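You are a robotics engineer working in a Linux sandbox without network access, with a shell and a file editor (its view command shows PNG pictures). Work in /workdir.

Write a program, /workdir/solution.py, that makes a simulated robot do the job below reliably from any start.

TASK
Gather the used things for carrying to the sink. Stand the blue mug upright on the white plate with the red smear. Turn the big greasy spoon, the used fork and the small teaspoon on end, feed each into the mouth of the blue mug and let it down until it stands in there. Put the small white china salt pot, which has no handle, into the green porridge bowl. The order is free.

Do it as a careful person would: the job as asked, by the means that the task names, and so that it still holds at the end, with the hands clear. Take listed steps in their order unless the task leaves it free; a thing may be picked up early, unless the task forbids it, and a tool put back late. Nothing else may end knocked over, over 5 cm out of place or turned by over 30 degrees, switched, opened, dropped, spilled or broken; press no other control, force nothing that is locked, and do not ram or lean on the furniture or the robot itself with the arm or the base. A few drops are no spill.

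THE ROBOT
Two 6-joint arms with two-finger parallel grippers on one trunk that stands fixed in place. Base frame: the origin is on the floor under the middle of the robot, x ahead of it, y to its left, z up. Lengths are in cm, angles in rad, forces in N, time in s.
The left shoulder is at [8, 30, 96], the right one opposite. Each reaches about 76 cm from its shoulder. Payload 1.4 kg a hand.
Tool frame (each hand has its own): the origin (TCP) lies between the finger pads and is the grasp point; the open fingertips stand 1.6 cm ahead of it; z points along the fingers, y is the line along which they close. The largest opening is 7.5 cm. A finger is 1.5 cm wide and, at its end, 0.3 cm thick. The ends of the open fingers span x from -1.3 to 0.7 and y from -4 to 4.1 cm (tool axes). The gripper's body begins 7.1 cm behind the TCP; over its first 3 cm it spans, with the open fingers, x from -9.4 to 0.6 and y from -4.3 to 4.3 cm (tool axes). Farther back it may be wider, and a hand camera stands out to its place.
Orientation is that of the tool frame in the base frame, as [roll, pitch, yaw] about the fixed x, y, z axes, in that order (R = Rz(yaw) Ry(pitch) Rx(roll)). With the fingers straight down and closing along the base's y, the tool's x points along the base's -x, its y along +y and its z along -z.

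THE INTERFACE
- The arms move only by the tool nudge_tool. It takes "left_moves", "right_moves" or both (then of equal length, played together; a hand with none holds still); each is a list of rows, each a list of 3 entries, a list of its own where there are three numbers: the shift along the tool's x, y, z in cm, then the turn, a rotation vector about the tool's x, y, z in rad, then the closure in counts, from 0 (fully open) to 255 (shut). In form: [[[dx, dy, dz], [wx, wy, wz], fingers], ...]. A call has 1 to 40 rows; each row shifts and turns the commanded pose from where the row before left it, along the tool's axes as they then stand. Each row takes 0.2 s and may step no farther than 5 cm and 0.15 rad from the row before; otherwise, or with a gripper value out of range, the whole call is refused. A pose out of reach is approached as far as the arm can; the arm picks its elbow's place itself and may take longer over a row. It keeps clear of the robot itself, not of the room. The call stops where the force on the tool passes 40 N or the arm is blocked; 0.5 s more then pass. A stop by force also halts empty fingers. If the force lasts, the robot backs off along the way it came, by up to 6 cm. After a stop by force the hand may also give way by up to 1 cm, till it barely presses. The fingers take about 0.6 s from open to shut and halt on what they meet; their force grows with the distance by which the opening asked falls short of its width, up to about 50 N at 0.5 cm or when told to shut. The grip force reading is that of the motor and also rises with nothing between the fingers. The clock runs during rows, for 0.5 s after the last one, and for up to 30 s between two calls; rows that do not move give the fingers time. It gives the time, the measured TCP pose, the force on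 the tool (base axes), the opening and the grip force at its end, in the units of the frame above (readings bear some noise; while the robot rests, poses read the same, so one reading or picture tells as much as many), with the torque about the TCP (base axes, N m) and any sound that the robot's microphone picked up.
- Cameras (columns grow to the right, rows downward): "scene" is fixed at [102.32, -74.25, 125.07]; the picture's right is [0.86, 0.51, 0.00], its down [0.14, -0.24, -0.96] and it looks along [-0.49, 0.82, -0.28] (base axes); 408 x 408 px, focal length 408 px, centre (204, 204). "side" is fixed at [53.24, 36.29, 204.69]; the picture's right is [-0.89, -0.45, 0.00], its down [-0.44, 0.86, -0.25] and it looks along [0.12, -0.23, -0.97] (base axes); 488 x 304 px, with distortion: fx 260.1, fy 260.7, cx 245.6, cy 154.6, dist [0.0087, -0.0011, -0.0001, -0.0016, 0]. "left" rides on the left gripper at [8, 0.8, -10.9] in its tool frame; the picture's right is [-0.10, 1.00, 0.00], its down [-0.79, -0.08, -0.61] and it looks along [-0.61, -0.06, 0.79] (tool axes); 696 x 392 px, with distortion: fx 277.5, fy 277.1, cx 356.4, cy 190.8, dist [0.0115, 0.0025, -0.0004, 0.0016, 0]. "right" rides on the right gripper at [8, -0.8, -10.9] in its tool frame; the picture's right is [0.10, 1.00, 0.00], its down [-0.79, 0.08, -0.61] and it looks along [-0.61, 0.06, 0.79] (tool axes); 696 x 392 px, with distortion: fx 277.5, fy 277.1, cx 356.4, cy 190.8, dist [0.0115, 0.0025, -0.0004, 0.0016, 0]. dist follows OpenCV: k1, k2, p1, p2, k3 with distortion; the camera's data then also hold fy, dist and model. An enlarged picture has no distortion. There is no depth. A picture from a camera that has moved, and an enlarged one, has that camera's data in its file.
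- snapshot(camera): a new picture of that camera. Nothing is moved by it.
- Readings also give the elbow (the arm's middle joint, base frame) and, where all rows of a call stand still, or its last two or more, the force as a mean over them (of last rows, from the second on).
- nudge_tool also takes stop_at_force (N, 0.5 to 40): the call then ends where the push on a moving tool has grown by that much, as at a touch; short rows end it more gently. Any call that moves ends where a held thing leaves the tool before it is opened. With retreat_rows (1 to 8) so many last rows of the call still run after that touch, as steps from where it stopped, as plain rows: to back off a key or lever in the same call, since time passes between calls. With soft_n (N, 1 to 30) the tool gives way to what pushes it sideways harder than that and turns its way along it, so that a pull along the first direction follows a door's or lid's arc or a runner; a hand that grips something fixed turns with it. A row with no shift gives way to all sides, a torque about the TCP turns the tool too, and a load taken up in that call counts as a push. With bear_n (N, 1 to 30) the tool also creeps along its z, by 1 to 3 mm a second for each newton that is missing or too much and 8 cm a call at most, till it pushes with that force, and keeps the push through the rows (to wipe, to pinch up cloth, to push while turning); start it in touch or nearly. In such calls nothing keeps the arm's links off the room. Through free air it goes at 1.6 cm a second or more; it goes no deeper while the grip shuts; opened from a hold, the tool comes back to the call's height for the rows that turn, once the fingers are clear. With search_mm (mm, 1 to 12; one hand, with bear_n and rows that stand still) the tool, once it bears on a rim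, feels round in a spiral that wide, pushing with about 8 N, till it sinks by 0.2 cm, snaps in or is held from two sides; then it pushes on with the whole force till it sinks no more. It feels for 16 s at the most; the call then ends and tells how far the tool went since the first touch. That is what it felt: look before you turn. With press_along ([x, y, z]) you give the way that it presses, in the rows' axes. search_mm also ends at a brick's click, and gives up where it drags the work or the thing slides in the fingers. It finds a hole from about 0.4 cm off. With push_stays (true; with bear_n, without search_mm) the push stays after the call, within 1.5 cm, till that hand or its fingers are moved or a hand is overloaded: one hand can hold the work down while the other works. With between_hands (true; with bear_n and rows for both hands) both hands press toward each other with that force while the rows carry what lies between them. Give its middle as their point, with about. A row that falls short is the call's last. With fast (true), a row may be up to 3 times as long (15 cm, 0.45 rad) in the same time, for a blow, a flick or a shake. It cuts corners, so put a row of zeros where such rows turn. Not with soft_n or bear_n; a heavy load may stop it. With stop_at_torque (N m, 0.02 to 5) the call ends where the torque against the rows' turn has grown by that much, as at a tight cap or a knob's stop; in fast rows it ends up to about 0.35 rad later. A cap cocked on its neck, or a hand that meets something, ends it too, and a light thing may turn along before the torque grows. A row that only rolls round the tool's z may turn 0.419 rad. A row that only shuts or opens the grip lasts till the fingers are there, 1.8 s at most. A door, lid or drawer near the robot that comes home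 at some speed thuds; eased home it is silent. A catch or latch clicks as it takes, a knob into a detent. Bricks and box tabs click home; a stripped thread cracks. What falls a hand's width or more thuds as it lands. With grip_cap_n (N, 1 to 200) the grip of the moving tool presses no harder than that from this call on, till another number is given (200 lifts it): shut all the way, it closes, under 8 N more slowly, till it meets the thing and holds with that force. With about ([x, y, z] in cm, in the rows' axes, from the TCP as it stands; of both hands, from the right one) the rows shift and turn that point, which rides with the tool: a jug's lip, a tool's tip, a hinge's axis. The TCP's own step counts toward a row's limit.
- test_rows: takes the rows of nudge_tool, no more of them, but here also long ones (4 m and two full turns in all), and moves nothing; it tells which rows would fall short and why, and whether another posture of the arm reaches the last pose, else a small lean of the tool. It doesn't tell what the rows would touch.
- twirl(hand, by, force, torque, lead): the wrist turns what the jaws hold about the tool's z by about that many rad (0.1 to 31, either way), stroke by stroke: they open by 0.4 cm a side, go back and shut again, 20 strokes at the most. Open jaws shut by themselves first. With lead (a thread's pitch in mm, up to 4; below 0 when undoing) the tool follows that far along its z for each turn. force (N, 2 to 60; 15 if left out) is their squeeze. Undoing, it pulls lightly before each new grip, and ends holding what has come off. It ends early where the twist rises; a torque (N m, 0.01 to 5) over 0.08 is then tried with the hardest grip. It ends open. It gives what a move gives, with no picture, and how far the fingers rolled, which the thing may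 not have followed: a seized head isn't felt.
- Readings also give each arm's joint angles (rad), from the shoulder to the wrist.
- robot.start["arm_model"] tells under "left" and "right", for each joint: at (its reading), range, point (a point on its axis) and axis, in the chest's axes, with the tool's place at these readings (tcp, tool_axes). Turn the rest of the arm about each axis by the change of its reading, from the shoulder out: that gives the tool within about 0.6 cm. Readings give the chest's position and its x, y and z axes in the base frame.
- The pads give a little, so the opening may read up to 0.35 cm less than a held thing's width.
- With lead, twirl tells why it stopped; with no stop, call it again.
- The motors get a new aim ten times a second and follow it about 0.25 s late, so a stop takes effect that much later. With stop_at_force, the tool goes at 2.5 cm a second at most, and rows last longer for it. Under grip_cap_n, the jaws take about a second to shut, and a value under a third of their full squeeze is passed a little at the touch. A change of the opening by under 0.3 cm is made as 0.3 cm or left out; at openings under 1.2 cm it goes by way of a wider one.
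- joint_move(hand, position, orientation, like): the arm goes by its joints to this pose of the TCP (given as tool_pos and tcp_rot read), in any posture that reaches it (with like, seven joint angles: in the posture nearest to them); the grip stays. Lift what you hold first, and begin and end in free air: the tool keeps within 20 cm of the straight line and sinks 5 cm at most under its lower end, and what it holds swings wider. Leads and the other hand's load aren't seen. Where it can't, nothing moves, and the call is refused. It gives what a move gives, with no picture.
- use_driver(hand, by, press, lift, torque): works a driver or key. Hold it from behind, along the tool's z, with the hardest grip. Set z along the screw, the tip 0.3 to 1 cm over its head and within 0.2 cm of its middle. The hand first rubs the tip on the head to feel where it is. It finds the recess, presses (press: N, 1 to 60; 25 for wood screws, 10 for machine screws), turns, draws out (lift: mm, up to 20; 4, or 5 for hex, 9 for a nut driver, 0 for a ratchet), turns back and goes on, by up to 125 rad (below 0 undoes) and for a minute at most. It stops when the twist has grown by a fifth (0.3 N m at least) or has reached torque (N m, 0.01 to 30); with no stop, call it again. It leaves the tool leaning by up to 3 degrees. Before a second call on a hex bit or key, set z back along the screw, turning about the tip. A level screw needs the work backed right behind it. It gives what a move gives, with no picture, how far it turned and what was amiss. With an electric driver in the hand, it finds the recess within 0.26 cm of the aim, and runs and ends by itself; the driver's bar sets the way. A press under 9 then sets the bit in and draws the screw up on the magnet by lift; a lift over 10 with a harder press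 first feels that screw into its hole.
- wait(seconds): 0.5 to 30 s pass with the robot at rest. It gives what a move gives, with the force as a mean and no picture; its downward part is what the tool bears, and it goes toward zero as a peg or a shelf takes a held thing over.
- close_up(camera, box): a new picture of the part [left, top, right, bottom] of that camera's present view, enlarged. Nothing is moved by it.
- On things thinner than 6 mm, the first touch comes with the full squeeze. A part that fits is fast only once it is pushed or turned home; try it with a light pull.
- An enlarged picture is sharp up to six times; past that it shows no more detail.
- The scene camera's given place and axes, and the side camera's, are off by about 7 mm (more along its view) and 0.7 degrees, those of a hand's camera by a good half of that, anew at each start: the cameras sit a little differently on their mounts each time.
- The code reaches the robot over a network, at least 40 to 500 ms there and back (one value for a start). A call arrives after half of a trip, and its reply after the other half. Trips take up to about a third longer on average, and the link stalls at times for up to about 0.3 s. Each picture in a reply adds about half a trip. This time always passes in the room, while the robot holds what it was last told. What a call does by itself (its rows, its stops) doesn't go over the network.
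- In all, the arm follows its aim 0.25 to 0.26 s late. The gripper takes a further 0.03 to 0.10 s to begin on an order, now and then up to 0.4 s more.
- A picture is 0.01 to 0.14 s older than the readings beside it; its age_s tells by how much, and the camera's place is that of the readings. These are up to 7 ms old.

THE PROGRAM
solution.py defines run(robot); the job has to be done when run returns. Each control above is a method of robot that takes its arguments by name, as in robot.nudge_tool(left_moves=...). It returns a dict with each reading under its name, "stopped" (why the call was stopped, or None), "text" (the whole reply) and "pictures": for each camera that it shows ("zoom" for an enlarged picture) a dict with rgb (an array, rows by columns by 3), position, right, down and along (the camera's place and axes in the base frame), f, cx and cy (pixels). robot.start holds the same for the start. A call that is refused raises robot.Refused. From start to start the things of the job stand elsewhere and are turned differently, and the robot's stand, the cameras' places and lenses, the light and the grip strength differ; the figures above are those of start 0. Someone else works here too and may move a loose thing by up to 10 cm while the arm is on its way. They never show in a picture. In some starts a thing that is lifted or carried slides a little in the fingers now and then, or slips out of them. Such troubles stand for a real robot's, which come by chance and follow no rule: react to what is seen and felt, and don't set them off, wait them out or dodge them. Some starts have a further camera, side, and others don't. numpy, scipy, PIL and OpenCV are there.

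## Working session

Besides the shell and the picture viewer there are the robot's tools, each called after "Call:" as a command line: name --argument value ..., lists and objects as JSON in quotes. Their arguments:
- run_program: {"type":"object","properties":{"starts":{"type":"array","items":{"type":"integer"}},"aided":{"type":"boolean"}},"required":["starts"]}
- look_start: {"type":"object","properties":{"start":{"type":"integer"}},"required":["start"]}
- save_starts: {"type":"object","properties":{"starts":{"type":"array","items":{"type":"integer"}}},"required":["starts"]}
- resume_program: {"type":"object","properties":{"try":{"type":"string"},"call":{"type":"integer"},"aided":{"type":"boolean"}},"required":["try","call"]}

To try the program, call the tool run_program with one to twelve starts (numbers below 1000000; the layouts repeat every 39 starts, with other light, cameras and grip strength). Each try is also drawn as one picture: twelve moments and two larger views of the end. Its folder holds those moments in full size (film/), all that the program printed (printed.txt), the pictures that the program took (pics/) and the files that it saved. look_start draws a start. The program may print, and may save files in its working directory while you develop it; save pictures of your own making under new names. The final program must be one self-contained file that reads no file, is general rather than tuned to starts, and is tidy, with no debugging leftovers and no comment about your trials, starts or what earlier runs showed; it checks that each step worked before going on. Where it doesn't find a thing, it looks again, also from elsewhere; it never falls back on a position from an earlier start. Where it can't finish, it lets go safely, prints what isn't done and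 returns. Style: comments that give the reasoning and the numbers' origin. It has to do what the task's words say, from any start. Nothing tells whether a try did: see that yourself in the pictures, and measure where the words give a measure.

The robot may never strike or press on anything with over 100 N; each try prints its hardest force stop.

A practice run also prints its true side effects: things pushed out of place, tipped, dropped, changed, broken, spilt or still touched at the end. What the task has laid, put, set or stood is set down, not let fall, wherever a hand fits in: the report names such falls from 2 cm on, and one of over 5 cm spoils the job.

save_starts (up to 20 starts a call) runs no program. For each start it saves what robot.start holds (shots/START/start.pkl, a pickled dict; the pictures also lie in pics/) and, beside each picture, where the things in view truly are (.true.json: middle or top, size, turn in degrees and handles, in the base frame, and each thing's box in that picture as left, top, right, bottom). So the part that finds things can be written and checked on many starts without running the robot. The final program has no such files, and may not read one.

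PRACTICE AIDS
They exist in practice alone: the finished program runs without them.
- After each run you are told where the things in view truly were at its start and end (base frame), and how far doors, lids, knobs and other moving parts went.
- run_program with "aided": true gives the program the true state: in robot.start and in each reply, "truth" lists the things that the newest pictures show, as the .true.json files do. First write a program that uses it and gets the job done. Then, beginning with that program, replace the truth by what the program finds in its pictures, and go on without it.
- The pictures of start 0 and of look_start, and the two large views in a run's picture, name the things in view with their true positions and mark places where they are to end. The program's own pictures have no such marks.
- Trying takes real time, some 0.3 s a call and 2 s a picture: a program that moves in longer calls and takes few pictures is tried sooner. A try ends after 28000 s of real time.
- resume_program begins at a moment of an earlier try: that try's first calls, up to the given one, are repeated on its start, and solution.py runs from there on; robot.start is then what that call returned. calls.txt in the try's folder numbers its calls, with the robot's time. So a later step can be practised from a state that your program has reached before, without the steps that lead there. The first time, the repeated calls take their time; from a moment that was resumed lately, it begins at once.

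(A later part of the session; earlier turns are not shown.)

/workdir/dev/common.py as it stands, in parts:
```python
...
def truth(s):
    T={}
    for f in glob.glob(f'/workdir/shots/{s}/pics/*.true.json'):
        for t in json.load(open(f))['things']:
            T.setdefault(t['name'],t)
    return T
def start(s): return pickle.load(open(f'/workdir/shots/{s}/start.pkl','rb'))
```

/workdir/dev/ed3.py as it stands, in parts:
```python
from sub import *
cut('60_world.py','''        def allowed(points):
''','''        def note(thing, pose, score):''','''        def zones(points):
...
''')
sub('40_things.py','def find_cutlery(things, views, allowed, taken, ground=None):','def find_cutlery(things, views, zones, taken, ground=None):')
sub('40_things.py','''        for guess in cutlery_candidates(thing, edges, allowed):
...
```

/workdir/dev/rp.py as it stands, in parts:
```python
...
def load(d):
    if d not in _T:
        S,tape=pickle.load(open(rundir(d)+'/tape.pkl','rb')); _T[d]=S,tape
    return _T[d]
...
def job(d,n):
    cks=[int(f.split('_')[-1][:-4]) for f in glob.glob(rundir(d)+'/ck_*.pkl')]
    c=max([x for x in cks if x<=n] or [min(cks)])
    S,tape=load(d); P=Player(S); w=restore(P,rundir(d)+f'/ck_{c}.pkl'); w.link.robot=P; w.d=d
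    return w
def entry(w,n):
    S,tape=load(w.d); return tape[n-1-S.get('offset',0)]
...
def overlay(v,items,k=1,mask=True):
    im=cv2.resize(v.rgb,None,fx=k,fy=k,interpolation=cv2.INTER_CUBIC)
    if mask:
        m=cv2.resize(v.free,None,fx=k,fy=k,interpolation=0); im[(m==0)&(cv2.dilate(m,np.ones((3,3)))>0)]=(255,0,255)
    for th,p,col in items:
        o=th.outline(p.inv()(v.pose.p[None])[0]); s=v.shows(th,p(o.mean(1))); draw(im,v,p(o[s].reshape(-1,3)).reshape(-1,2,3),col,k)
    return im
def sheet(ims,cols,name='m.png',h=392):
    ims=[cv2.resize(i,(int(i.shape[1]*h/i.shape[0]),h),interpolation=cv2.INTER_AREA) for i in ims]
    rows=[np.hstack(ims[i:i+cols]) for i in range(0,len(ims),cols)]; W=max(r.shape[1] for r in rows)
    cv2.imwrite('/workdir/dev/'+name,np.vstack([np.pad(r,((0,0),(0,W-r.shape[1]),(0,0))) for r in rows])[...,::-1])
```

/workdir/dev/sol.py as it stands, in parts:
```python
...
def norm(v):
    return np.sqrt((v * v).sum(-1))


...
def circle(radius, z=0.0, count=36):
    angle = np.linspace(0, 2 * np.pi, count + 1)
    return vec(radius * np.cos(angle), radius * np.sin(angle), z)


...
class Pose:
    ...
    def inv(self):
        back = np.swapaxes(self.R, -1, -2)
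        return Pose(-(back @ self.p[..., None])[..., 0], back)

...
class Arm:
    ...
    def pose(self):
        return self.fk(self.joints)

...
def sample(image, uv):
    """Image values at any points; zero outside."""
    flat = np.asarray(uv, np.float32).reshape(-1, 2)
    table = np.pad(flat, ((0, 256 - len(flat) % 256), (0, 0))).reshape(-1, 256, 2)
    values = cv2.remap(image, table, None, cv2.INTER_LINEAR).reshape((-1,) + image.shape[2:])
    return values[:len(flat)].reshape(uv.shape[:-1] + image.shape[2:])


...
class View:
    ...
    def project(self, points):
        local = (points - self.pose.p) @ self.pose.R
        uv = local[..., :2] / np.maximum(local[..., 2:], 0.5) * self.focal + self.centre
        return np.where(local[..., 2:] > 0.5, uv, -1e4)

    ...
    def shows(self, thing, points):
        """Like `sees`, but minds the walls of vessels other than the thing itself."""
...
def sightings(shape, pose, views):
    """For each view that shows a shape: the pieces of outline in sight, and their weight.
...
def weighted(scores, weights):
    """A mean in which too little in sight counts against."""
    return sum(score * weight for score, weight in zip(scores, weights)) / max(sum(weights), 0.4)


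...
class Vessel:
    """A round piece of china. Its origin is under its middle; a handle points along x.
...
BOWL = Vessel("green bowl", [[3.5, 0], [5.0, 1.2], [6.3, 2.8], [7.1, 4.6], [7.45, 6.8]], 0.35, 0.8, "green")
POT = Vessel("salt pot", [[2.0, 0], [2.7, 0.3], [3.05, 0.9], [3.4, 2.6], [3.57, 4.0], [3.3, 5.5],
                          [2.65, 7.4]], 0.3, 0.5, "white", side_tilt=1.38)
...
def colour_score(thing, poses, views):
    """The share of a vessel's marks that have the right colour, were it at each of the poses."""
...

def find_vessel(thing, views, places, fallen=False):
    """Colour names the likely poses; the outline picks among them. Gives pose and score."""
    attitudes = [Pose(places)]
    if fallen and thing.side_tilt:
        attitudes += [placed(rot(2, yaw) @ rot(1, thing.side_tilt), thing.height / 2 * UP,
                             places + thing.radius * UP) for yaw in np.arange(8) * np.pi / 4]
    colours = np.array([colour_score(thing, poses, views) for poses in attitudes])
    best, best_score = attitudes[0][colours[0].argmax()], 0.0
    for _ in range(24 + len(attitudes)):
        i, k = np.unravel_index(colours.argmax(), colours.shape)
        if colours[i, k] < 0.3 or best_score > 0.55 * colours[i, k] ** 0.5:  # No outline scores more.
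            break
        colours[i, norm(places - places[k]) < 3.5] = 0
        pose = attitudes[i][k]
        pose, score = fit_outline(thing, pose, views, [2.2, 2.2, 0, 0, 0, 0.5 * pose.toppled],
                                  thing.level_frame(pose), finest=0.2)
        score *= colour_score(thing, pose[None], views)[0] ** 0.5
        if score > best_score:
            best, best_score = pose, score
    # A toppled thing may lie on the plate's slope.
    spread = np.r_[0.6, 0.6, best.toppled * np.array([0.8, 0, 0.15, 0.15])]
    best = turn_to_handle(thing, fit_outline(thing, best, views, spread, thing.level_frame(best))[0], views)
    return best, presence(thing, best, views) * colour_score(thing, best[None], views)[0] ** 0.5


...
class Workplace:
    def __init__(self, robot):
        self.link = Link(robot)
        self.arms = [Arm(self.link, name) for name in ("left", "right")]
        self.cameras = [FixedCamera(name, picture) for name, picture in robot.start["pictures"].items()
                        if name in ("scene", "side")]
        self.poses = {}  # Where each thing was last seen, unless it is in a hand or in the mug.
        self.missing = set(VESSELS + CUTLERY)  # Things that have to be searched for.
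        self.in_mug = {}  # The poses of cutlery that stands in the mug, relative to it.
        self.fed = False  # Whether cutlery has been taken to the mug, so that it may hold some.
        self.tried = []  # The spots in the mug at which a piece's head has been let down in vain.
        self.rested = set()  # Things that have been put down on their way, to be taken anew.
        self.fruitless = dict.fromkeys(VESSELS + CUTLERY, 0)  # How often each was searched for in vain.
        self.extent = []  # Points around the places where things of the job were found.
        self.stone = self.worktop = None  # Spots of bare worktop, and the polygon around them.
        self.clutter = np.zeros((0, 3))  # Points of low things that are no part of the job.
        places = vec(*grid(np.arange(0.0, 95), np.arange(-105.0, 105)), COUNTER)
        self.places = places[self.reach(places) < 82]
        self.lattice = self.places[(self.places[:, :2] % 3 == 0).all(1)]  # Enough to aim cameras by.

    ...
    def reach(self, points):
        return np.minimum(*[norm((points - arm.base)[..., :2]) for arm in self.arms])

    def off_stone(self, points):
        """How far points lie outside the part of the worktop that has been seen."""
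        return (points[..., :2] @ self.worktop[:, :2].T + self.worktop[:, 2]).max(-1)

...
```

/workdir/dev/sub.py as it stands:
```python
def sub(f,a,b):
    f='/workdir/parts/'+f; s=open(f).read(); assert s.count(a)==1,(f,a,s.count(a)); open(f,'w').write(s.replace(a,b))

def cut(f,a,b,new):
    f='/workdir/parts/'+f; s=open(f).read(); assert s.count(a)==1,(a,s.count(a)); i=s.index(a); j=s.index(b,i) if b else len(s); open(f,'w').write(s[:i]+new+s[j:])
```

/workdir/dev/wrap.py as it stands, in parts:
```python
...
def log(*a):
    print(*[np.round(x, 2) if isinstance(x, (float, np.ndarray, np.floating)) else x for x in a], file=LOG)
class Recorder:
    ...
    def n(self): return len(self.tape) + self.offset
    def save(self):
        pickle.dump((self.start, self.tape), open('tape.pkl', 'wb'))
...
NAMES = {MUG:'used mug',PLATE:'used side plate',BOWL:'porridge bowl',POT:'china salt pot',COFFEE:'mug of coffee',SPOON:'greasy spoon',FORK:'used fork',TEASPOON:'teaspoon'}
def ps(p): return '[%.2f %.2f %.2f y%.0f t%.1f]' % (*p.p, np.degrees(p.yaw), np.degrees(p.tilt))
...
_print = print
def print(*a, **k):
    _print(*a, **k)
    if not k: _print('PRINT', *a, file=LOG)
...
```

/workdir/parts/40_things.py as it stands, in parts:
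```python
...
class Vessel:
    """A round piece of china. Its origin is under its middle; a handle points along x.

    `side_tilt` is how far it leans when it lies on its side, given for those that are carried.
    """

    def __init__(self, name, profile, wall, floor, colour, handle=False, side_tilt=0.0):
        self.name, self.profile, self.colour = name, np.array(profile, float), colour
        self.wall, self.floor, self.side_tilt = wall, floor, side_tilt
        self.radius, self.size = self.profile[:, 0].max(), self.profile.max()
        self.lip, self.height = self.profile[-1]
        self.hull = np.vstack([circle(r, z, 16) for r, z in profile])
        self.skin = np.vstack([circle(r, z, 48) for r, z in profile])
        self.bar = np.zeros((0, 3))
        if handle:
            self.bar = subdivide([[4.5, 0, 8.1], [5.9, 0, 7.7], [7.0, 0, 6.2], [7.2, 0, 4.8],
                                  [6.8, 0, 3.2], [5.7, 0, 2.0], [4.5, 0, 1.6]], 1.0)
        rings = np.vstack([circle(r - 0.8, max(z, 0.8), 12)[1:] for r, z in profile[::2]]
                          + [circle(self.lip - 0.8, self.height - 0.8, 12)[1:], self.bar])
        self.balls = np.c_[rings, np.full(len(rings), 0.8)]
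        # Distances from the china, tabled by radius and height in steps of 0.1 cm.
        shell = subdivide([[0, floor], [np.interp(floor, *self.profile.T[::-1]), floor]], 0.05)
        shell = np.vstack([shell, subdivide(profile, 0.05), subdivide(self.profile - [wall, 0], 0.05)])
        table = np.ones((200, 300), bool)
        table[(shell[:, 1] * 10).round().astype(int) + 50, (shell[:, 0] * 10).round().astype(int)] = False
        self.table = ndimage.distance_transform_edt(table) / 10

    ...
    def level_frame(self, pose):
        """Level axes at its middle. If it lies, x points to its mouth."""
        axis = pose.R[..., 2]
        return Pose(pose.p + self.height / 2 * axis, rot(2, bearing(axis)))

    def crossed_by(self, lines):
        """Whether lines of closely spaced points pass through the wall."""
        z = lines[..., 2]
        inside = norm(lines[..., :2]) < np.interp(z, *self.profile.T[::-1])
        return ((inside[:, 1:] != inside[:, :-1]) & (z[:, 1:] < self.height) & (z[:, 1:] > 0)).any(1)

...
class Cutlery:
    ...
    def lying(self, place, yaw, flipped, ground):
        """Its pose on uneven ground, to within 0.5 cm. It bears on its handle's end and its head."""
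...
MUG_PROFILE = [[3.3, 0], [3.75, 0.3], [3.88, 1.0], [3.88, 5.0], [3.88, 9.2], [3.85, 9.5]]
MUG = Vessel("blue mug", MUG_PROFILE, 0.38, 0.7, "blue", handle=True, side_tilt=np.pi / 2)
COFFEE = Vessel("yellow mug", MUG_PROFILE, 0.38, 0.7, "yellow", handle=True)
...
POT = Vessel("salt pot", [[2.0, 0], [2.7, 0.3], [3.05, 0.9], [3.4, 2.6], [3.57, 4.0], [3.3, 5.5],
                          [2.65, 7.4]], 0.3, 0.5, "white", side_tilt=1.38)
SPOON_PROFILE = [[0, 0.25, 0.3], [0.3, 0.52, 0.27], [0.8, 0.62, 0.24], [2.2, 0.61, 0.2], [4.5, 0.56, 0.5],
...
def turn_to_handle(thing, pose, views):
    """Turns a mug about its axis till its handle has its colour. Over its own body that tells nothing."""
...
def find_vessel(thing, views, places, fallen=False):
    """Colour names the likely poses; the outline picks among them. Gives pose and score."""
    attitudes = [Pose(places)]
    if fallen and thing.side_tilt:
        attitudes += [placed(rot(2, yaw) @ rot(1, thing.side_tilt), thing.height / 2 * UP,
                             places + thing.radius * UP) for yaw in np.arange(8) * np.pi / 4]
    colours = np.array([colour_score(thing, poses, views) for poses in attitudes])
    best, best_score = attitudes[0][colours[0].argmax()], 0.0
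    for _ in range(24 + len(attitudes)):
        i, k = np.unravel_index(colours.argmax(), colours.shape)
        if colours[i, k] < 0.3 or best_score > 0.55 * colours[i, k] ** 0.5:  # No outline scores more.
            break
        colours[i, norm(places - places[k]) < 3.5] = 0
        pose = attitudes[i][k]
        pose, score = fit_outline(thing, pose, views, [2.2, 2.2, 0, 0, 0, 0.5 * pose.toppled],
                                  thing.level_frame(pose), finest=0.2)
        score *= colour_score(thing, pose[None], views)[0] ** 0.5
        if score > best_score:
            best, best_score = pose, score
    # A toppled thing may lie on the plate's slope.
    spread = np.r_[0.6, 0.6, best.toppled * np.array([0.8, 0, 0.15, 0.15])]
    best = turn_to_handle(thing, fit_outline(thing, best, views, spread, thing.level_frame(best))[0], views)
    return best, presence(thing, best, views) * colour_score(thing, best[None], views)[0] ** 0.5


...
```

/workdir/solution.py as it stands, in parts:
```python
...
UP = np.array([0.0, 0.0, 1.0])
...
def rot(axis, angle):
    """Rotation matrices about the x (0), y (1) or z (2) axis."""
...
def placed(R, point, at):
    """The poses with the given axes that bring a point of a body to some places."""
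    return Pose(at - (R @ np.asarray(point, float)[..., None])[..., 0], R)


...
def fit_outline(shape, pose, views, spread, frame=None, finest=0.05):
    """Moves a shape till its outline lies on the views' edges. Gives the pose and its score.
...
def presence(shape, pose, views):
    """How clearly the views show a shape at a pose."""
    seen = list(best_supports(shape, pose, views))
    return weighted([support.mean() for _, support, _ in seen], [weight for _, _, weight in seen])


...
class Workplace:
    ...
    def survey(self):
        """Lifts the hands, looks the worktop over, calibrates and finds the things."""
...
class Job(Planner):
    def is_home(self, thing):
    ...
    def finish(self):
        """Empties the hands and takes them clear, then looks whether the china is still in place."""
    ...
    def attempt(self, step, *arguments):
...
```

```bash
cd /workdir/dev; cat > ed5.py <<'E'
from sub import *
sub('40_things.py','''    `side_tilt` is how far it leans when it lies on its side, given for those that are carried.''',
'''    `side_tilts` say how far it may lean when it lies on its side, given for those that are carried.''')
sub('40_things.py','handle=False, side_tilt=0.0):','handle=False, side_tilts=()):')
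sub('40_things.py','self.wall, self.floor, self.side_tilt = wall, floor, side_tilt','self.wall, self.floor, self.side_tilts = wall, floor, side_tilts')
sub('40_things.py','''    def crossed_by(self, lines):''','''    def lying(self, middles, yaw, tilt):
        return placed(rot(2, yaw) @ rot(1, tilt), self.height / 2 * UP, middles)

    def crossed_by(self, lines):''')
sub('40_things.py','side_tilt=np.pi / 2)','side_tilts=[np.pi / 2])')
sub('40_things.py','side_tilt=1.38)','side_tilts=[1.38, 1.8])')
sub('40_things.py','''    if fallen and thing.side_tilt:
        attitudes += [placed(rot(2, yaw) @ rot(1, thing.side_tilt), thing.height / 2 * UP,
                             places + thing.radius * UP) for yaw in np.arange(8) * np.pi / 4]
''','''    if fallen and thing.side_tilts:
        attitudes += [thing.lying(places + thing.radius * UP, yaw, thing.side_tilts[0])
                      for yaw in np.arange(8) * np.pi / 4]
''')
sub('40_things.py','''    best = turn_to_handle(thing, fit_outline(thing, best, views, spread, thing.level_frame(best))[0], views)
''','''    frame, starts = thing.level_frame(best), [best]
    if best.toppled:  # Its two ends look much alike, and the pot rests on either side of its belly.
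        starts = [thing.lying(frame.p, frame.yaw + turn, tilt) for turn in (0, np.pi) for tilt in thing.side_tilts]
    fits = [fit_outline(thing, start, views, spread, frame)[0] for start in starts]
    best = turn_to_handle(thing, max(fits, key=lambda pose: presence(thing, pose, views)), views)
''')
E
python3 ed5.py; cat > exp11.py <<'E'
def run(robot):
    t0 = time.time()
    try:
        S = pickle.load(open('/workdir/shots/412/start.pkl', 'rb'))
        REC[0] = rec = Recorder(robot, start=S, offset=1000)
        w = Job(rec); w.link.readings = robot.start
        w.survey()
        for k in range(5):
            if not w.is_home(POT): w.attempt(w.bring, POT, 0)
        w.finish()
    except Exception:
        log(traceback.format_exc()); _print('CRASH')
    log('END', REC[0].n(), 'calls', time.time() - t0, 's real', time.process_time(), 's cpu'); REC[0].save()
E
./build.sh exp11.py 2>&1 || ./build.sh dev/exp11.py; cat build.sh; tail -5 ../solution.py; sed -n '66,74p;241,247p' ../runs/031_start412/calls.txt
```

```text
#!/bin/bash
# build.sh [experiment file]: joins the parts; with an experiment, adds the recorder and it
cd /workdir
cat parts/*.py > dev/sol.py
if [ -n "$1" ]; then cat parts/*.py dev/wrap.py dev/$1 > solution.py; else cp dev/sol.py solution.py; fi
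            if not w.is_home(POT): w.attempt(w.bring, POT, 0)
        w.finish()
    except Exception:
        log(traceback.format_exc()); _print('CRASH')
    log('END', REC[0].n(), 'calls', time.time() - t0, 's real', time.process_time(), 's cpu'); REC[0].save()
66 160.4 s nudge_tool
67 162.1 s nudge_tool
68 164.9 s nudge_tool
69 169.6 s nudge_tool
70 171.8 s nudge_tool
71 176.9 s nudge_tool
72 177.3 s close_up
73 178.0 s close_up
74 183.7 s nudge_tool
241 654.7 s nudge_tool
242 655.2 s snapshot
243 658.5 s nudge_tool
244 658.9 s snapshot
245 665.3 s nudge_tool
246 675.0 s nudge_tool
247 678.5 s nudge_tool
```

Call:
resume_program --try "031_start412" --call 245 --aided true

```text
start 412: the program ran to its end; ended at 1063 s after 156 calls; force stops 0; side effects: none; picture: runs/033_start412/film.png
truly, at the start (base frame, cm): used mug middle [34.1, -78.2, 94.7], turned 112.0 degrees; used side plate middle [43.8, -43.8, 91.0], turned -135.0 degrees; greasy spoon middle [34.4, -59.9, 90.9], turned 133.0 degrees; mug dirty top [34.8, -79.9, 90.7], turned 112.0 degrees; teaspoon middle [14.5, -57.6, 90.7], turned 53.0 degrees; used fork middle [53.7, -19.9, 91.1], turned 106.0 degrees; china salt pot middle [62.2, -4.3, 93.7], turned -130.0 degrees; porridge bowl middle [78.3, -34.9, 93.4], turned -165.0 degrees; top drawer middle [18.3, -77.1, 77.4], slid to 0.0 (shut 0.0, open 42.0); dish brush middle [12.2, -89.9, 92.0], turned -131.0 degrees
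truly, at the end (base frame, cm): used mug middle [34.1, -78.2, 94.7], turned 112.0 degrees; used side plate middle [43.8, -43.8, 91.0], turned -135.0 degrees; greasy spoon middle [34.4, -59.9, 90.9], turned 133.0 degrees; mug dirty top [34.8, -79.9, 90.7], turned 112.0 degrees; teaspoon middle [14.5, -57.6, 90.7], turned 53.0 degrees; used fork middle [53.6, -19.9, 91.1], turned 105.0 degrees; china salt pot middle [77.9, -35.2, 94.5], turned -162.0 degrees; porridge bowl middle [78.3, -34.9, 93.4], turned -165.0 degrees
truly, parts that move: top drawer slides from 0 (shut) to 420 (open) mm: 0 at the start, 0 to 0 on the way, 0 at the end; dial turns from 0 (shut) to 355 (open) degrees: 0 at the start, 0 to 0 on the way, 0 at the end; kettle switch turns from 0 (shut) to 14 (open) degrees: 0 at the start, 0 to 0 on the way, 0 at the end; kettle lid turns from 0 (shut) to 82 (open) degrees: -0 at the start, -0 to -0 on the way, -0 at the end; kitchen scale tare button slides from 0 (shut) to 2 (open) mm: -0 at the start, -0 to -0 on the way, -0 at the end; blender speed dial turns from 0 (shut) to 120 (open) degrees: 0 at the start, 0 to 0 on the way, 0 at the end; spray bottle trigger turns from 0 (shut) to 20 (open) degrees: -0 at the start, -0 to -0 on the way, -0 at the end
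```

```bash
cd /workdir/dev; ./lg 033_start412 1 300 'settle\|withdraw' | grep -v 'presence \(fork\|teaspoon\|big spoon\|plate\|blue\|yellow\)' | cut -c1-190
```

```text
 presence green bowl [78.28 -35.27 90.00 y0 t0.0] 0.52 ERR [-0. -0.4 0. ] y-165.0 t0
 presence green bowl [78.28 -35.27 90.00 y0 t0.0] 0.52 ERR [-0. -0.4 0. ] y-165.0 t0
 presence green bowl [6.21 -24.47 90.00 y0 t0.0] 0.14 ERR [-72.1 10.4 0. ] y-165.0 t0
 presence green bowl [6.21 -24.47 90.00 y0 t0.0] 0.14 ERR [-72.1 10.4 0. ] y-165.0 t0
 presence salt pot [90.55 -17.48 90.00 y0 t0.0] 0.2 ERR [32.9 1.7 0.2] y-166.0 t102
 presence salt pot [90.55 -17.48 90.00 y0 t0.0] 0.2 ERR [32.9 1.7 0.2] y-166.0 t102
 presence salt pot [17.07 -27.59 90.00 y0 t0.0] 0.11 ERR [-40.5 -8.4 0.2] y-166.0 t102
 presence salt pot [17.07 -27.59 90.00 y0 t0.0] 0.11 ERR [-40.5 -8.4 0.2] y-166.0 t102
 presence salt pot [57.00 -20.22 90.00 y0 t0.0] 0.19 ERR [-0.6 -1. 0.2] y-166.0 t102
 presence salt pot [57.00 -20.22 90.00 y0 t0.0] 0.19 ERR [-0.6 -1. 0.2] y-166.0 t102
 presence salt pot [17.09 -27.65 90.00 y0 t0.0] 0.12 ERR [-40.5 -8.4 0.2] y-166.0 t102
 presence salt pot [17.09 -27.65 90.00 y0 t0.0] 0.12 ERR [-40.5 -8.4 0.2] y-166.0 t102
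1000-1067 survey() {plate:[43.98 -44.04 90.00 y0 t0.0] blue mug:[34.74 -80.17 90.00 y112 t0.0] green bowl:[78.28 -35.27 90.00 y0 t0.0] yellow mug:[65.69 -47.57 90.00 y-160 t0.0] fork:[53.65 
 presence salt pot [59.71 -16.53 92.74 y-123 t83.6] 0.42 ERR [ 0.1 -0.4 -0.3] y-166.0 t102
 presence salt pot [59.24 -16.46 94.19 y62 t102.1] 0.71 ERR [-0.1 -0.4 -0.1] y-166.0 t102
 presence salt pot [55.69 -22.94 92.57 y60 t77.0] 0.65 ERR [-0.2 -0.6 -0.1] y-166.0 t102
 presence salt pot [55.17 -22.83 93.88 y-127 t96.9] 0.49 ERR [-0.2 -0.7 -0.1] y-166.0 t102
 presence salt pot [59.24 -16.46 94.19 y62 t102.1] 0.71 ERR [-0.1 -0.4 -0.1] y-166.0 t102
 presence salt pot [19.10 -21.73 92.59 y179 t80.4] 0.5 ERR [-42.1 -2.5 -0.3] y-166.0 t102
 presence salt pot [18.76 -22.08 94.59 y-4 t100.7] 0.22 ERR [-42.5 -2.6 0.4] y-166.0 t102
 presence salt pot [11.60 -21.56 94.12 y-177 t92.6] 0.25 ERR [-42.3 -2.6 0.4] y-166.0 t102
 presence salt pot [11.86 -21.92 94.23 y180 t99.1] 0.53 ERR [-42.1 -2.8 0.1] y-166.0 t102
 presence salt pot [11.86 -21.92 94.23 y180 t99.1] 0.53 ERR [-42.1 -2.8 0.1] y-166.0 t102
1067-1107 seek(salt pot) 
1107-1107 plan_grasp(salt pot) -> (right [56.19 -22.48 93.59 y56 t143.9]) 
 presence salt pot [59.30 -16.38 94.08 y62 t102.1] 0.58 sc:0.62 si:0.65 le:0.63 ri:0.51 ERR [-0. -0.4 -0.2] y-166.0 t102
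 presence salt pot [59.29 -16.45 94.12 y61 t102.1] 0.57 sc:0.48 si:0.71 le:0.66 ri:0.50 ERR [-0.1 -0.4 -0.2] y-166.0 t102
 1107-1125 take_hold(right salt pot BellyHold [56.19 -22.48 93.59 y56 t143.9]) 
 presence salt pot [59.53 -16.53 96.86 y57 t101.7] 0.48 sc:0.00 si:0.64 le:0.60 ri:0.37 ERR [ 0.1 -0.4 -0.3] y-168.0 t101
 1131-1131 measure_load grasp p[6.02 0.23 3.26] r[ -13. -111. 8.] gap 5.90
 1131-1131 plan_homing(right) 2.30 [77.16 -35.23 91.24 y5 t6.8] [76.27 -35.19 100.24 y5 t6.8]) 
 presence salt pot [75.70 -35.37 99.89 y6 t8.4] 0.36 sc:0.31 si:0.00 le:0.60 ri:0.30 ERR [-0.4 -0.2 0.2] y-163.0 t6
 presence salt pot [75.54 -35.23 99.83 y5 t4.7] 0.36 sc:0.38 si:0.00 le:0.58 ri:0.29 ERR [-0.4 -0.3 0.1] y-163.0 t6
 1138-1138 measure_load grasp p[6.37 0. 2.77] r[ -14. -113. 8.] gap 5.90
 presence green bowl [77.76 -35.54 90.29 y0 t0.0] 0.46 sc:0.32 si:0.56 le:0.40 ri:0.72 ERR [-0.5 -0.6 0.3] y-165.0 t0
 1138-1138 plan_homing(right) 2.27 [76.66 -35.44 91.35 y7 t9.0] [75.79 -35.35 100.35 y7 t9.0]) 
 1143-1144 touch_down(1 2.00) at [75.92 -35.24 98.01 y173 t102.8] gap 5.90
 1141-1144 lower(right [76.66 -35.44 91.35 y7 t9.0] 2.00 1.50) gap 5.90
 presence salt pot [77.68 -35.53 90.69 y7 t0.0] 0.61 sc:0.44 si:0.00 le:0.71 ERR [-0.2 -0.3 -0.1] y-162.0 t0
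BROUGHT salt pot True t 1048.1 TRUE [77.9, -35.2, 94.5] y-162.0 t0
 presence salt pot [77.90 -35.58 90.75 y7 t0.0] 0.59 sc:0.46 si:0.77 ri:0.52 ERR [ 0. -0.4 -0. ] y-162.0 t0
1150-1156 finish() 
END 1156 calls 1085.24 s real 103.23 s cpu
```

```bash
cd /workdir/dev; cat > t_mouth2.py <<'E'
from rp import *
QUIET[0]=1
def hollowness(thing, pose, views):
    says, weights = [], []
    for view in views:
        eye = pose.inv()(view.pose.p[None])[0] - thing.height * UP
        inside, shoulder = pose(circle(0.5 * thing.lip, thing.height, 8)), pose(circle(thing.lip + 0.3, thing.height - 1, 16))
        weight = max(eye[2] / norm(eye) - 0.4, 0) * view.shows(thing, inside).all()
        if weight:
            dark, light = (np.median(sample(view.rgb, view.project(points)).mean(-1)) for points in (inside, shoulder))
            says.append(1-dark / max(light, 1)); weights.append(weight)
    return says, weights
def test(d,a,b,middle,yaw,tilt):
    w=job(d,b); w.missing.add(POT)
    for arm in w.arms: arm.load=None
    S,tape=load(d); views=[view(w,n) for n in range(a,b+1) if n-S.get('offset',0)<=len(tape) and entry(w,n)[0] in('snapshot','close_up')]
    out=[]
    for turn in (0,np.pi):
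        for t in POT.side_tilts:
            st=POT.lying(np.array(middle),np.radians(yaw)+turn,t)
            p=fit_outline(POT,st,views,[.9,.9,.8,0,.15,.15],POT.level_frame(st))[0]
            s,ws=hollowness(POT,p,views)
            print('  ',d,'rev' if turn else 'fwd',ps(p),'%.2f'%presence(POT,p,views),np.round(s,2),np.round(ws,2))
if __name__=='__main__':
    test('033_start412',1068,1107,[57.6,-19.5,93.5],62,102)
    test('033_start412',1108,1114,[57.6,-19.5,93.5],62,102)
E
OMP_NUM_THREADS=1 python3 t_mouth2.py; for r in 017_start116 022_start116 016_start81 016_start90; do echo $r; grep -n 'seek(salt\|take_hold(.*salt\|CHECKPOINT.*salt' ../runs/$r/log.txt | cut -c1-120 | head -12; done
```

```text
   033_start412 fwd [55.78 -22.97 92.53 y62 t76.6] 0.65 [] []
   033_start412 fwd [55.49 -22.61 93.69 y-136 t92.8] 0.52 [] []
   033_start412 rev [59.58 -16.39 93.45 y65 t93.8] 0.50 [0.63 0.67 0.55] [0.52 0.52 0.4 ]
   033_start412 rev [59.28 -16.46 94.12 y61 t101.7] 0.70 [0.57 0.61 0.5 ] [0.45 0.45 0.31]
   033_start412 fwd [55.77 -22.91 92.55 y63 t78.5] 0.41 [] []
   033_start412 fwd [55.78 -23.05 93.41 y-119 t94.1] 0.34 [] []
   033_start412 rev [59.21 -16.43 93.47 y-120 t87.8] 0.34 [0.67] [0.55]
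   033_start412 rev [59.33 -16.42 94.10 y61 t103.2] 0.52 [0.63] [0.44]
017_start116
10:CHECKPOINT 37 salt pot
19:  37-53 take_hold(right salt pot BellyHold [61.94 -4.66 96.45 y172 t114.6]) 
32:CHECKPOINT 67 salt pot
36:67-80 seek(salt pot) 
42:CHECKPOINT 80 salt pot
46:80-92 seek(salt pot) 
52:CHECKPOINT 92 salt pot
56:92-104 seek(salt pot) 
62:CHECKPOINT 104 salt pot
66:104-116 seek(salt pot) 
72:CHECKPOINT 116 salt pot
76:116-128 seek(salt pot) 
022_start116
1:CHECKPOINT 67 salt pot
5:67-80 seek(salt pot) 
14:  80-104 take_hold(right salt pot BellyHold [70.12 -8.82 93.81 y-141 t122.3]) 
30:CHECKPOINT 121 salt pot
39:  121-143 take_hold(right salt pot BellyHold [56.05 -20.06 94.79 y-107 t148.7]) 
66:CHECKPOINT 172 salt pot
75:  172-187 take_hold(right salt pot BellyHold [55.06 -22.74 96.38 y126 t113.6]) 
016_start81
10:CHECKPOINT 43 salt pot
18:  43-62 take_hold(left salt pot BellyHold [44.49 55.60 96.18 y-127 t113.8]) 
30:CHECKPOINT 73 salt pot
36:73 seek(salt pot) SETBACK the salt pot cannot be found
39:CHECKPOINT 135 salt pot
44:135-165 seek(salt pot) 
48:  165 take_hold(left salt pot BellyHold [48.82 49.61 96.20 y-136 t114.7]) SETBACK the salt pot is not where it was
52:CHECKPOINT 171 salt pot
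58:171 seek(salt pot) SETBACK the salt pot cannot be found
61:CHECKPOINT 235 salt pot
67:235 seek(salt pot) SETBACK the salt pot cannot be found
70:CHECKPOINT 294 salt pot
016_start90
10:CHECKPOINT 46 salt pot
18:  46-60 take_hold(left salt pot BellyHold [11.74 57.00 95.52 y-59 t122.8]) 
29:CHECKPOINT 71 salt pot
35:71-130 seek(salt pot) 
39:  130 take_hold(left salt pot BellyHold [7.44 62.25 95.59 y-103 t122.8]) SETBACK the salt pot is not where it was
43:CHECKPOINT 136 salt pot
47:136-148 seek(salt pot) 
51:  148 take_hold(left salt pot BellyHold [7.20 62.46 95.56 y-154 t121.7]) SETBACK the salt pot is not where it was
55:CHECKPOINT 155 salt pot
59:155-167 seek(salt pot) 
63:  167 take_hold(left salt pot BellyHold [7.06 62.40 95.65 y-130 t121.1]) SETBACK the salt pot is not where it was
67:CHECKPOINT 174 salt pot
```

```bash
cd /workdir/dev; cat > t_mouth3.py <<'E'
from t_mouth2 import *
def test2(d,a,b):
    w=job(d,a); w.missing.add(POT)
    for arm in w.arms: arm.load=None
    S,tape=load(d); views=[view(w,n) for n in range(a,b+1) if n-S.get('offset',0)<=len(tape) and entry(w,n)[0] in('snapshot','close_up')]
    c=np.array(w.truth[NAMES[POT]]['centre']); pl=w.places[norm((w.places-c)[:,:2])<6]
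    best,sc=find_vessel(POT,views,pl,True); f=POT.level_frame(best)
    print(d,a,b,len(views),'truth',c,w.truth[NAMES[POT]]['tilt'],'found',ps(best),'%.2f'%sc)
    for turn in (0,np.pi):
        for t in POT.side_tilts:
            st=POT.lying(f.p,f.yaw+turn,t)
            p=fit_outline(POT,st,views,[.6,.6,.8,0,.15,.15],f)[0]
            s,ws=hollowness(POT,p,views)
            print('  ','rev' if turn else 'fwd',ps(p),'%.2f'%presence(POT,p,views),np.round(s,2),np.round(ws,2))
for a in (('022_start116',68,80),('022_start116',81,90),('022_start116',122,132),('017_start116',81,92),('017_start116',93,104),('016_start81',136,165),('016_start90',137,148),('016_start90',156,167)):
    try: test2(*a)
    except Exception as e: print(a,'ERR',repr(e))
E
OMP_NUM_THREADS=1 python3 t_mouth3.py
```

```text
022_start116 68 80 7 truth [72.8 -7.4 93.5] 79 found [68.78 -9.49 92.96 y22 t79.2] 0.67
   fwd [68.77 -9.50 92.95 y22 t78.7] 0.77 [] []
   fwd [68.82 -9.55 93.56 y20 t87.5] 0.62 [] []
   rev [75.90 -6.72 93.79 y28 t91.1] 0.46 [0.07 0.22] [0.23 0.02]
   rev [75.56 -6.72 94.41 y22 t101.2] 0.51 [0.13] [0.17]
022_start116 81 90 4 truth [72.8 -7.4 93.5] 79 found [68.79 -9.05 92.84 y18 t75.0] 0.42
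   fwd [68.74 -9.14 93.04 y19 t77.0] 0.55 [] []
   fwd [68.92 -9.24 94.74 y-159 t100.6] 0.30 [] []
   rev [75.87 -6.54 93.77 y-155 t86.1] 0.24 [-0.16] [0.27]
   rev [75.78 -6.62 94.44 y18 t101.0] 0.41 [0.13] [0.13]
022_start116 122 132 7 truth [ 56.9 -22.3  93.4] 79 found [55.92 -26.44 93.51 y86 t81.6] 0.39
   fwd [55.78 -26.44 93.43 y83 t81.8] 0.43 [0.27] [0.11]
   fwd [56.01 -26.25 94.10 y-93 t99.9] 0.29 [-0.01 -0.19] [0.04 0.04]
   rev [56.53 -19.17 93.55 y-94 t86.7] 0.23 [-0.26 -0.27] [0.52 0.52]
   rev [56.26 -18.78 94.18 y89 t104.5] 0.35 [0.21 0.23] [0.36 0.36]
017_start116 81 92 6 truth [72.8 -7.4 93.5] 79 found [68.76 -9.47 93.03 y21 t76.8] 0.62
   fwd [68.73 -9.39 93.16 y20 t79.5] 0.77 [] []
   fwd [69.04 -9.35 94.12 y-161 t93.4] 0.52 [] []
   rev [75.94 -6.64 93.70 y-155 t87.1] 0.47 [ 0.01 -0.19  0.07] [0.27 0.19 0.2 ]
   rev [75.73 -6.70 94.65 y22 t100.9] 0.58 [0.13] [0.17]
017_start116 93 104 6 truth [72.8 -7.4 93.5] 79 found [68.78 -9.41 93.24 y21 t81.0] 0.55
   fwd [68.81 -9.43 93.17 y22 t79.7] 0.74 [] []
   fwd [68.73 -9.31 94.26 y-163 t93.3] 0.61 [] []
   rev [76.02 -6.82 93.67 y-166 t87.0] 0.46 [-0.13 -0.08 -0.39] [0.22 0.13 0.16]
   rev [75.86 -6.77 94.30 y19 t97.3] 0.48 [0.15] [0.17]
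016_start81 136 165 17 truth [50.4 51.  93.5] 79 found [53.16 52.69 92.83 y-147 t78.5] 0.75
   fwd [53.16 52.69 92.80 y-147 t78.4] 0.79 [0.39 0.41 0.38 0.37 0.34 0.68] [0.05 0.05 0.05 0.05 0.21 0.5 ]
   fwd [53.28 52.67 93.60 y23 t91.3] 0.56 [ 0.3  -0.13] [0.01 0.38]
   rev [46.73 48.76 93.40 y-94 t90.1] 0.61 [0.08 0.14] [0.35 0.35]
   rev [46.91 48.63 94.15 y-146 t100.1] 0.68 [0.29 0.28] [0.28 0.28]
016_start90 137 148 5 truth [ 6.8 62.7 93.5] 79 found [10.51 61.20 92.78 y148 t79.1] 0.64
   fwd [10.50 61.23 92.75 y148 t78.7] 0.71 [] []
   fwd [10.63 61.05 94.27 y-33 t96.8] 0.53 [] []
   rev [4.16 65.28 93.35 y-35 t86.0] 0.44 [-0.03 -0.04 -0.44] [0.57 0.13 0.2 ]
   rev [4.34 65.18 94.34 y146 t99.5] 0.53 [ 0.04 -0.39] [0.49 0.1 ]
016_start90 156 167 5 truth [ 6.8 62.7 93.5] 79 found [10.61 61.21 93.08 y149 t79.1] 0.72
   fwd [10.59 61.22 92.99 y149 t78.7] 0.78 [] []
   fwd [10.62 61.10 93.56 y150 t86.1] 0.65 [] []
   rev [4.44 65.14 93.84 y-41 t88.4] 0.41 [ 0.01 -0.33] [0.56 0.11]
   rev [4.22 64.97 94.87 y150 t107.6] 0.59 [0.03] [0.41]
```

```bash
cd /workdir/dev; cat > t_m4.py <<'E'
from rp import *
QUIET[0]=1
d='033_start412'; w=job(d,1107); w.missing.add(POT)
S,tape=load(d); views=[view(w,n) for n in range(1068,1108) if entry(w,n)[0] in('snapshot','close_up')]
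p=Pose([11.86,-21.92,94.23],rot(2,0)@rot(1,np.radians(99.1)))
print(presence(POT,p,views),colour_score(POT,p[None],views), w.reach(p.p), w.off_stone(p.p))
ims=[overlay(v,[(POT,p,(255,0,0))]) for v,_,_ in sightings(POT,p,views)]
print([(v.index,v.source.name,round(float(k),2)) for v,_,k in sightings(POT,p,views)])
sheet(ims[:4],2,'m.png',330)
E
OMP_NUM_THREADS=1 python3 t_m4.py
```

```text
0.500404456741854 [0.57] 10.003344440735805 19.807651641181533
[(1068, 'scene', 0.07), (1069, 'scene', 0.27), (1081, 'left', 0.79)]
```

View /workdir/dev/m.png

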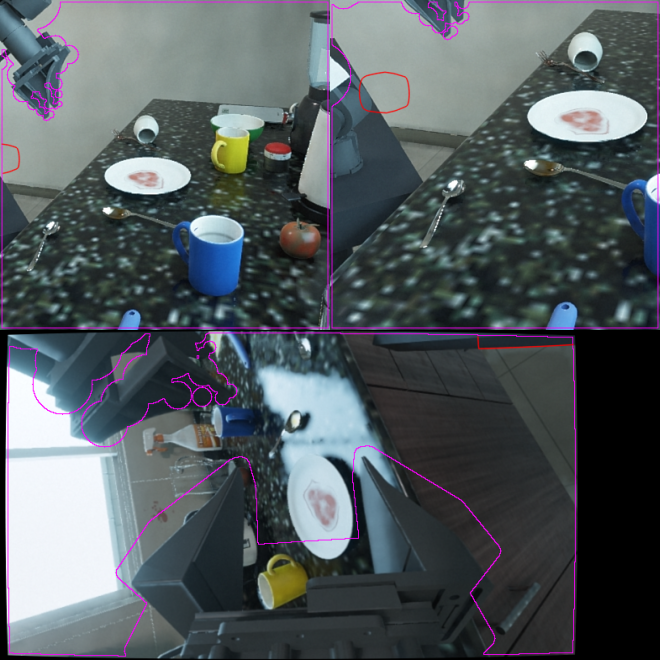

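```bash
cd /workdir/dev; cat > ed6.py <<'E'
from sub import *
sub('40_things.py','''def find_vessel(thing, views, places, fallen=False):''','''def mouth_score(thing, pose, views):
    """Above 0 if the views that look into a lying vessel find it dark there, below 0 if not.

    Its mouth shows about half as bright as its shoulder, its foot nearly as bright.
    """
    scores, weights = [], []
    rings = pose(circle(thing.lip / 2, thing.height, 8)), pose(circle(thing.lip + 0.3, thing.height - 1, 16))
    for view in views:
        sight = view.pose.p - rings[0].mean(0)
        if view.shows(thing, rings[0]).all():
            inside, shoulder = (np.median(sample(view.rgb, view.project(ring)).mean(-1)) for ring in rings)
            scores.append(0.7 - min(inside / max(shoulder, 1), 1))
            weights.append(max(sight @ pose.R[:, 2] / norm(sight) - 0.4, 0))
    return weighted(scores, weights)


def fit_lying(thing, pose, views):
    """Fits a vessel that lies about at a pose, either way round, as its two ends look much alike."""
    frame = thing.level_frame(pose)
    spread = [0.6, 0.6, 0.8, 0, 0.15, 0.15]  # It may lie on the plate's slope.
    fits = [fit_outline(thing, thing.lying(frame.p, frame.yaw + turn, tilt), views, spread, frame)[0]
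            for turn in (0, np.pi) for tilt in thing.side_tilts]
    return max(fits, key=lambda fit: presence(thing, fit, views) + 0.3 * mouth_score(thing, fit, views))


def find_vessel(thing, views, places, fallen=False):''')
cut('40_things.py','''    # A toppled thing may lie on the plate's slope.''','''    return best, presence(thing, best, views) * colour''','''    if best.toppled:
        best = fit_lying(thing, best, views)
    else:
        best = fit_outline(thing, best, views, [0.6, 0.6, 0, 0, 0, 0])[0]
    best = turn_to_handle(thing, best, views)
''')
sub('40_things.py','''POT = Vessel("salt pot"''','''# A toppled pot rests on the cone below its belly or on the one above it.
POT = Vessel("salt pot"''')
sub('60_world.py','self.places = places[self.reach(places) < 82]','self.places = places[(self.reach(places) > 15) & (self.reach(places) < 82)]  # Nearer is the robot.')
E
python3 ed6.py; ./build.sh; grep -n -A32 '^def find_vessel' sol.py; grep -n '.\{111,\}' ../parts/*.py; cat sub.py
```

```text
1011:def find_vessel(thing, views, places, fallen=False):
1012-    """Colour names the likely poses; the outline picks among them. Gives pose and score."""
1013-    attitudes = [Pose(places)]
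1014-    if fallen and thing.side_tilts:
1015-        attitudes += [thing.lying(places + thing.radius * UP, yaw, thing.side_tilts[0])
1016-                      for yaw in np.arange(8) * np.pi / 4]
1017-    colours = np.array([colour_score(thing, poses, views) for poses in attitudes])
1018-    best, best_score = attitudes[0][colours[0].argmax()], 0.0
1019-    for _ in range(24 + len(attitudes)):
1020-        i, k = np.unravel_index(colours.argmax(), colours.shape)
1021-        if colours[i, k] < 0.3 or best_score > 0.55 * colours[i, k] ** 0.5:  # No outline scores more.
1022-            break
1023-        colours[i, norm(places - places[k]) < 3.5] = 0
1024-        pose = attitudes[i][k]
1025-        pose, score = fit_outline(thing, pose, views, [2.2, 2.2, 0, 0, 0, 0.5 * pose.toppled],
1026-                                  thing.level_frame(pose), finest=0.2)
1027-        score *= colour_score(thing, pose[None], views)[0] ** 0.5
1028-        if score > best_score:
1029-            best, best_score = pose, score
1030-    if best.toppled:
1031-        best = fit_lying(thing, best, views)
1032-    else:
1033-        best = fit_outline(thing, best, views, [0.6, 0.6, 0, 0, 0, 0])[0]
1034-    best = turn_to_handle(thing, best, views)
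1035-    return best, presence(thing, best, views) * colour_score(thing, best[None], views)[0] ** 0.5
1036-
1037-
1038-def find_clutter(views, points):
1039-    """The points that look coloured from all sides, and so lie in something such as a brush."""
1040-    seen = np.array([view.sees(points) for view in views])
1041-    vivid = [sample(cv2.dilate(tint(view.rgb, "vivid").astype(np.float32), None), view.project(points))
1042-             for view in views]
1043-    points = points[(seen * vivid).sum(0) > 0.7 * np.maximum(seen.sum(0), 2)]
def sub(f,a,b):
    f='/workdir/parts/'+f; s=open(f).read(); assert s.count(a)==1,(f,a,s.count(a)); open(f,'w').write(s.replace(a,b))

def cut(f,a,b,new):
    f='/workdir/parts/'+f; s=open(f).read(); assert s.count(a)==1,(a,s.count(a)); i=s.index(a); j=s.index(b,i) if b else len(s); open(f,'w').write(s[:i]+new+s[j:])
```

```bash
cd /workdir/dev; cat > ed7.py <<'E'
from sub import *
sub('40_things.py','''    """Above 0 if the views that look into a lying vessel find it dark there, below 0 if not.

    Its mouth shows about half as bright as its shoulder, its foot nearly as bright.''','''    """Above 0 if the views that would look into a lying vessel find it dark there, else below 0.

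    The pot's mouth shows about half as bright as its shoulder, its foot nearly as bright.''')
sub('40_things.py','''    """Fits a vessel that lies about at a pose, either way round, as its two ends look much alike."""
    frame = thing.level_frame(pose)
''','''    """Fits a vessel that lies about at a pose. If it is white outside too, its ends look much alike."""
    frame, turns = thing.level_frame(pose), (0, np.pi) if thing.colour == "white" else (0,)
''')
sub('40_things.py','for turn in (0, np.pi) for tilt in thing.side_tilts]','for turn in turns for tilt in thing.side_tilts]')
E
python3 ed7.py; ./build.sh; cat > t_mouth4.py <<'E'
from rp import *
QUIET[0]=1
def test2(d,a,b,thing=POT):
    w=job(d,a); w.missing.add(thing)
    for arm in w.arms: arm.load=None
    S,tape=load(d); views=[view(w,n) for n in range(a,b+1) if n-S.get('offset',0)<=len(tape) and entry(w,n)[0] in('snapshot','close_up')]
    c=np.array(w.truth[NAMES[thing]]['centre']); pl=w.places[norm((w.places-c)[:,:2])<12]
    t0=time.time(); best,sc=find_vessel(thing,views,pl,True); f=thing.level_frame(best)
    print(d,a,b,len(views),'truth',c,w.truth[NAMES[thing]]['tilt'],'found',f.p,'mouth to %.0f tilt %.0f'%(np.degrees(f.yaw),np.degrees(best.tilt)),'%.2f'%sc,'mouth %.2f'%mouth_score(thing,best,views),'%.1fs'%(time.time()-t0))
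for a in (('033_start412',1068,1107),('033_start412',1108,1114),('022_start116',68,80),('022_start116',81,90),('022_start116',122,132),('017_start116',81,92),('017_start116',93,104),('016_start81',136,165),('016_start90',137,148),('016_start90',156,167)):
    test2(*a)
E
OMP_NUM_THREADS=1 python3 t_mouth4.py; cd ../runs; grep -H 'presence blue mug' 0[123]*/log.txt | grep -E ' t(8[0-9]|9[0-9])$' | cut -d/ -f1 | uniq -c
```

```text
033_start412 1068 1107 23 truth [ 57.6 -19.2  93.5] 102 found [ 57.5  -19.67  93.46] mouth to -118 tilt 102 0.64 mouth 0.28 9.1s
033_start412 1108 1114 4 truth [ 57.6 -19.2  93.5] 102 found [ 57.57 -19.57  93.26] mouth to -117 tilt 103 0.48 mouth 0.33 6.2s
022_start116 68 80 7 truth [72.8 -7.4 93.5] 79 found [72.12 -8.12 93.68] mouth to 22 tilt 79 0.67 mouth 0.00 5.8s
022_start116 81 90 4 truth [72.8 -7.4 93.5] 79 found [72.15 -7.94 93.78] mouth to 19 tilt 75 0.41 mouth 0.00 5.7s
022_start116 122 132 7 truth [ 56.9 -22.3  93.4] 79 found [ 56.31 -22.42  93.2 ] mouth to 86 tilt 78 0.47 mouth 0.01 10.9s
017_start116 81 92 6 truth [72.8 -7.4 93.5] 79 found [72.15 -8.15 93.83] mouth to 20 tilt 78 0.61 mouth 0.00 8.0s
017_start116 93 104 6 truth [72.8 -7.4 93.5] 79 found [72.18 -8.08 93.82] mouth to 22 tilt 80 0.60 mouth 0.00 9.0s
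016_start81 136 165 17 truth [50.4 51.  93.5] 79 found [50.11 50.74 93.57] mouth to -147 tilt 78 0.74 mouth 0.24 7.7s
016_start90 137 148 5 truth [ 6.8 62.7 93.5] 79 found [ 7.43 63.14 93.48] mouth to 148 tilt 79 0.64 mouth 0.00 3.1s
016_start90 156 167 5 truth [ 6.8 62.7 93.5] 79 found [ 7.42 63.15 93.6 ] mouth to 148 tilt 79 0.71 mouth 0.00 2.0s
      5 029_start81
```

```bash
cd /workdir/dev; grep -n 'seek(blue' ../runs/029_start81/log.txt | cut -c1-100; grep 'presence blue mug' ../runs/029_start81/log.txt | grep -E ' t(8[0-9]|9[0-9])$' | cut -c1-150
```

```text
64:99-113 seek(blue mug) 
83:139-153 seek(blue mug) 
95:153-178 seek(blue mug) 
107:178-208 seek(blue mug) 
  presence blue mug [76.77 -17.65 94.22 y-66 t90.7] 0.56  ERR [-0.7 -0.1  0. ] y-65.0 t89
  presence blue mug [76.75 -17.86 94.19 y-64 t88.5] 0.52  ERR [-0.6 -0.3  0.4] y-65.0 t89
  presence blue mug [76.80 -17.93 94.10 y-63 t87.9] 0.52  ERR [-0.6 -0.3  0.2] y-65.0 t89
  presence blue mug [76.94 -17.83 93.97 y-63 t87.0] 0.64  ERR [-0.4 -0.3  0.3] y-65.0 t89
  presence blue mug [76.95 -17.87 94.06 y-63 t87.8] 0.64  ERR [-0.4 -0.3  0.3] y-65.0 t89
```

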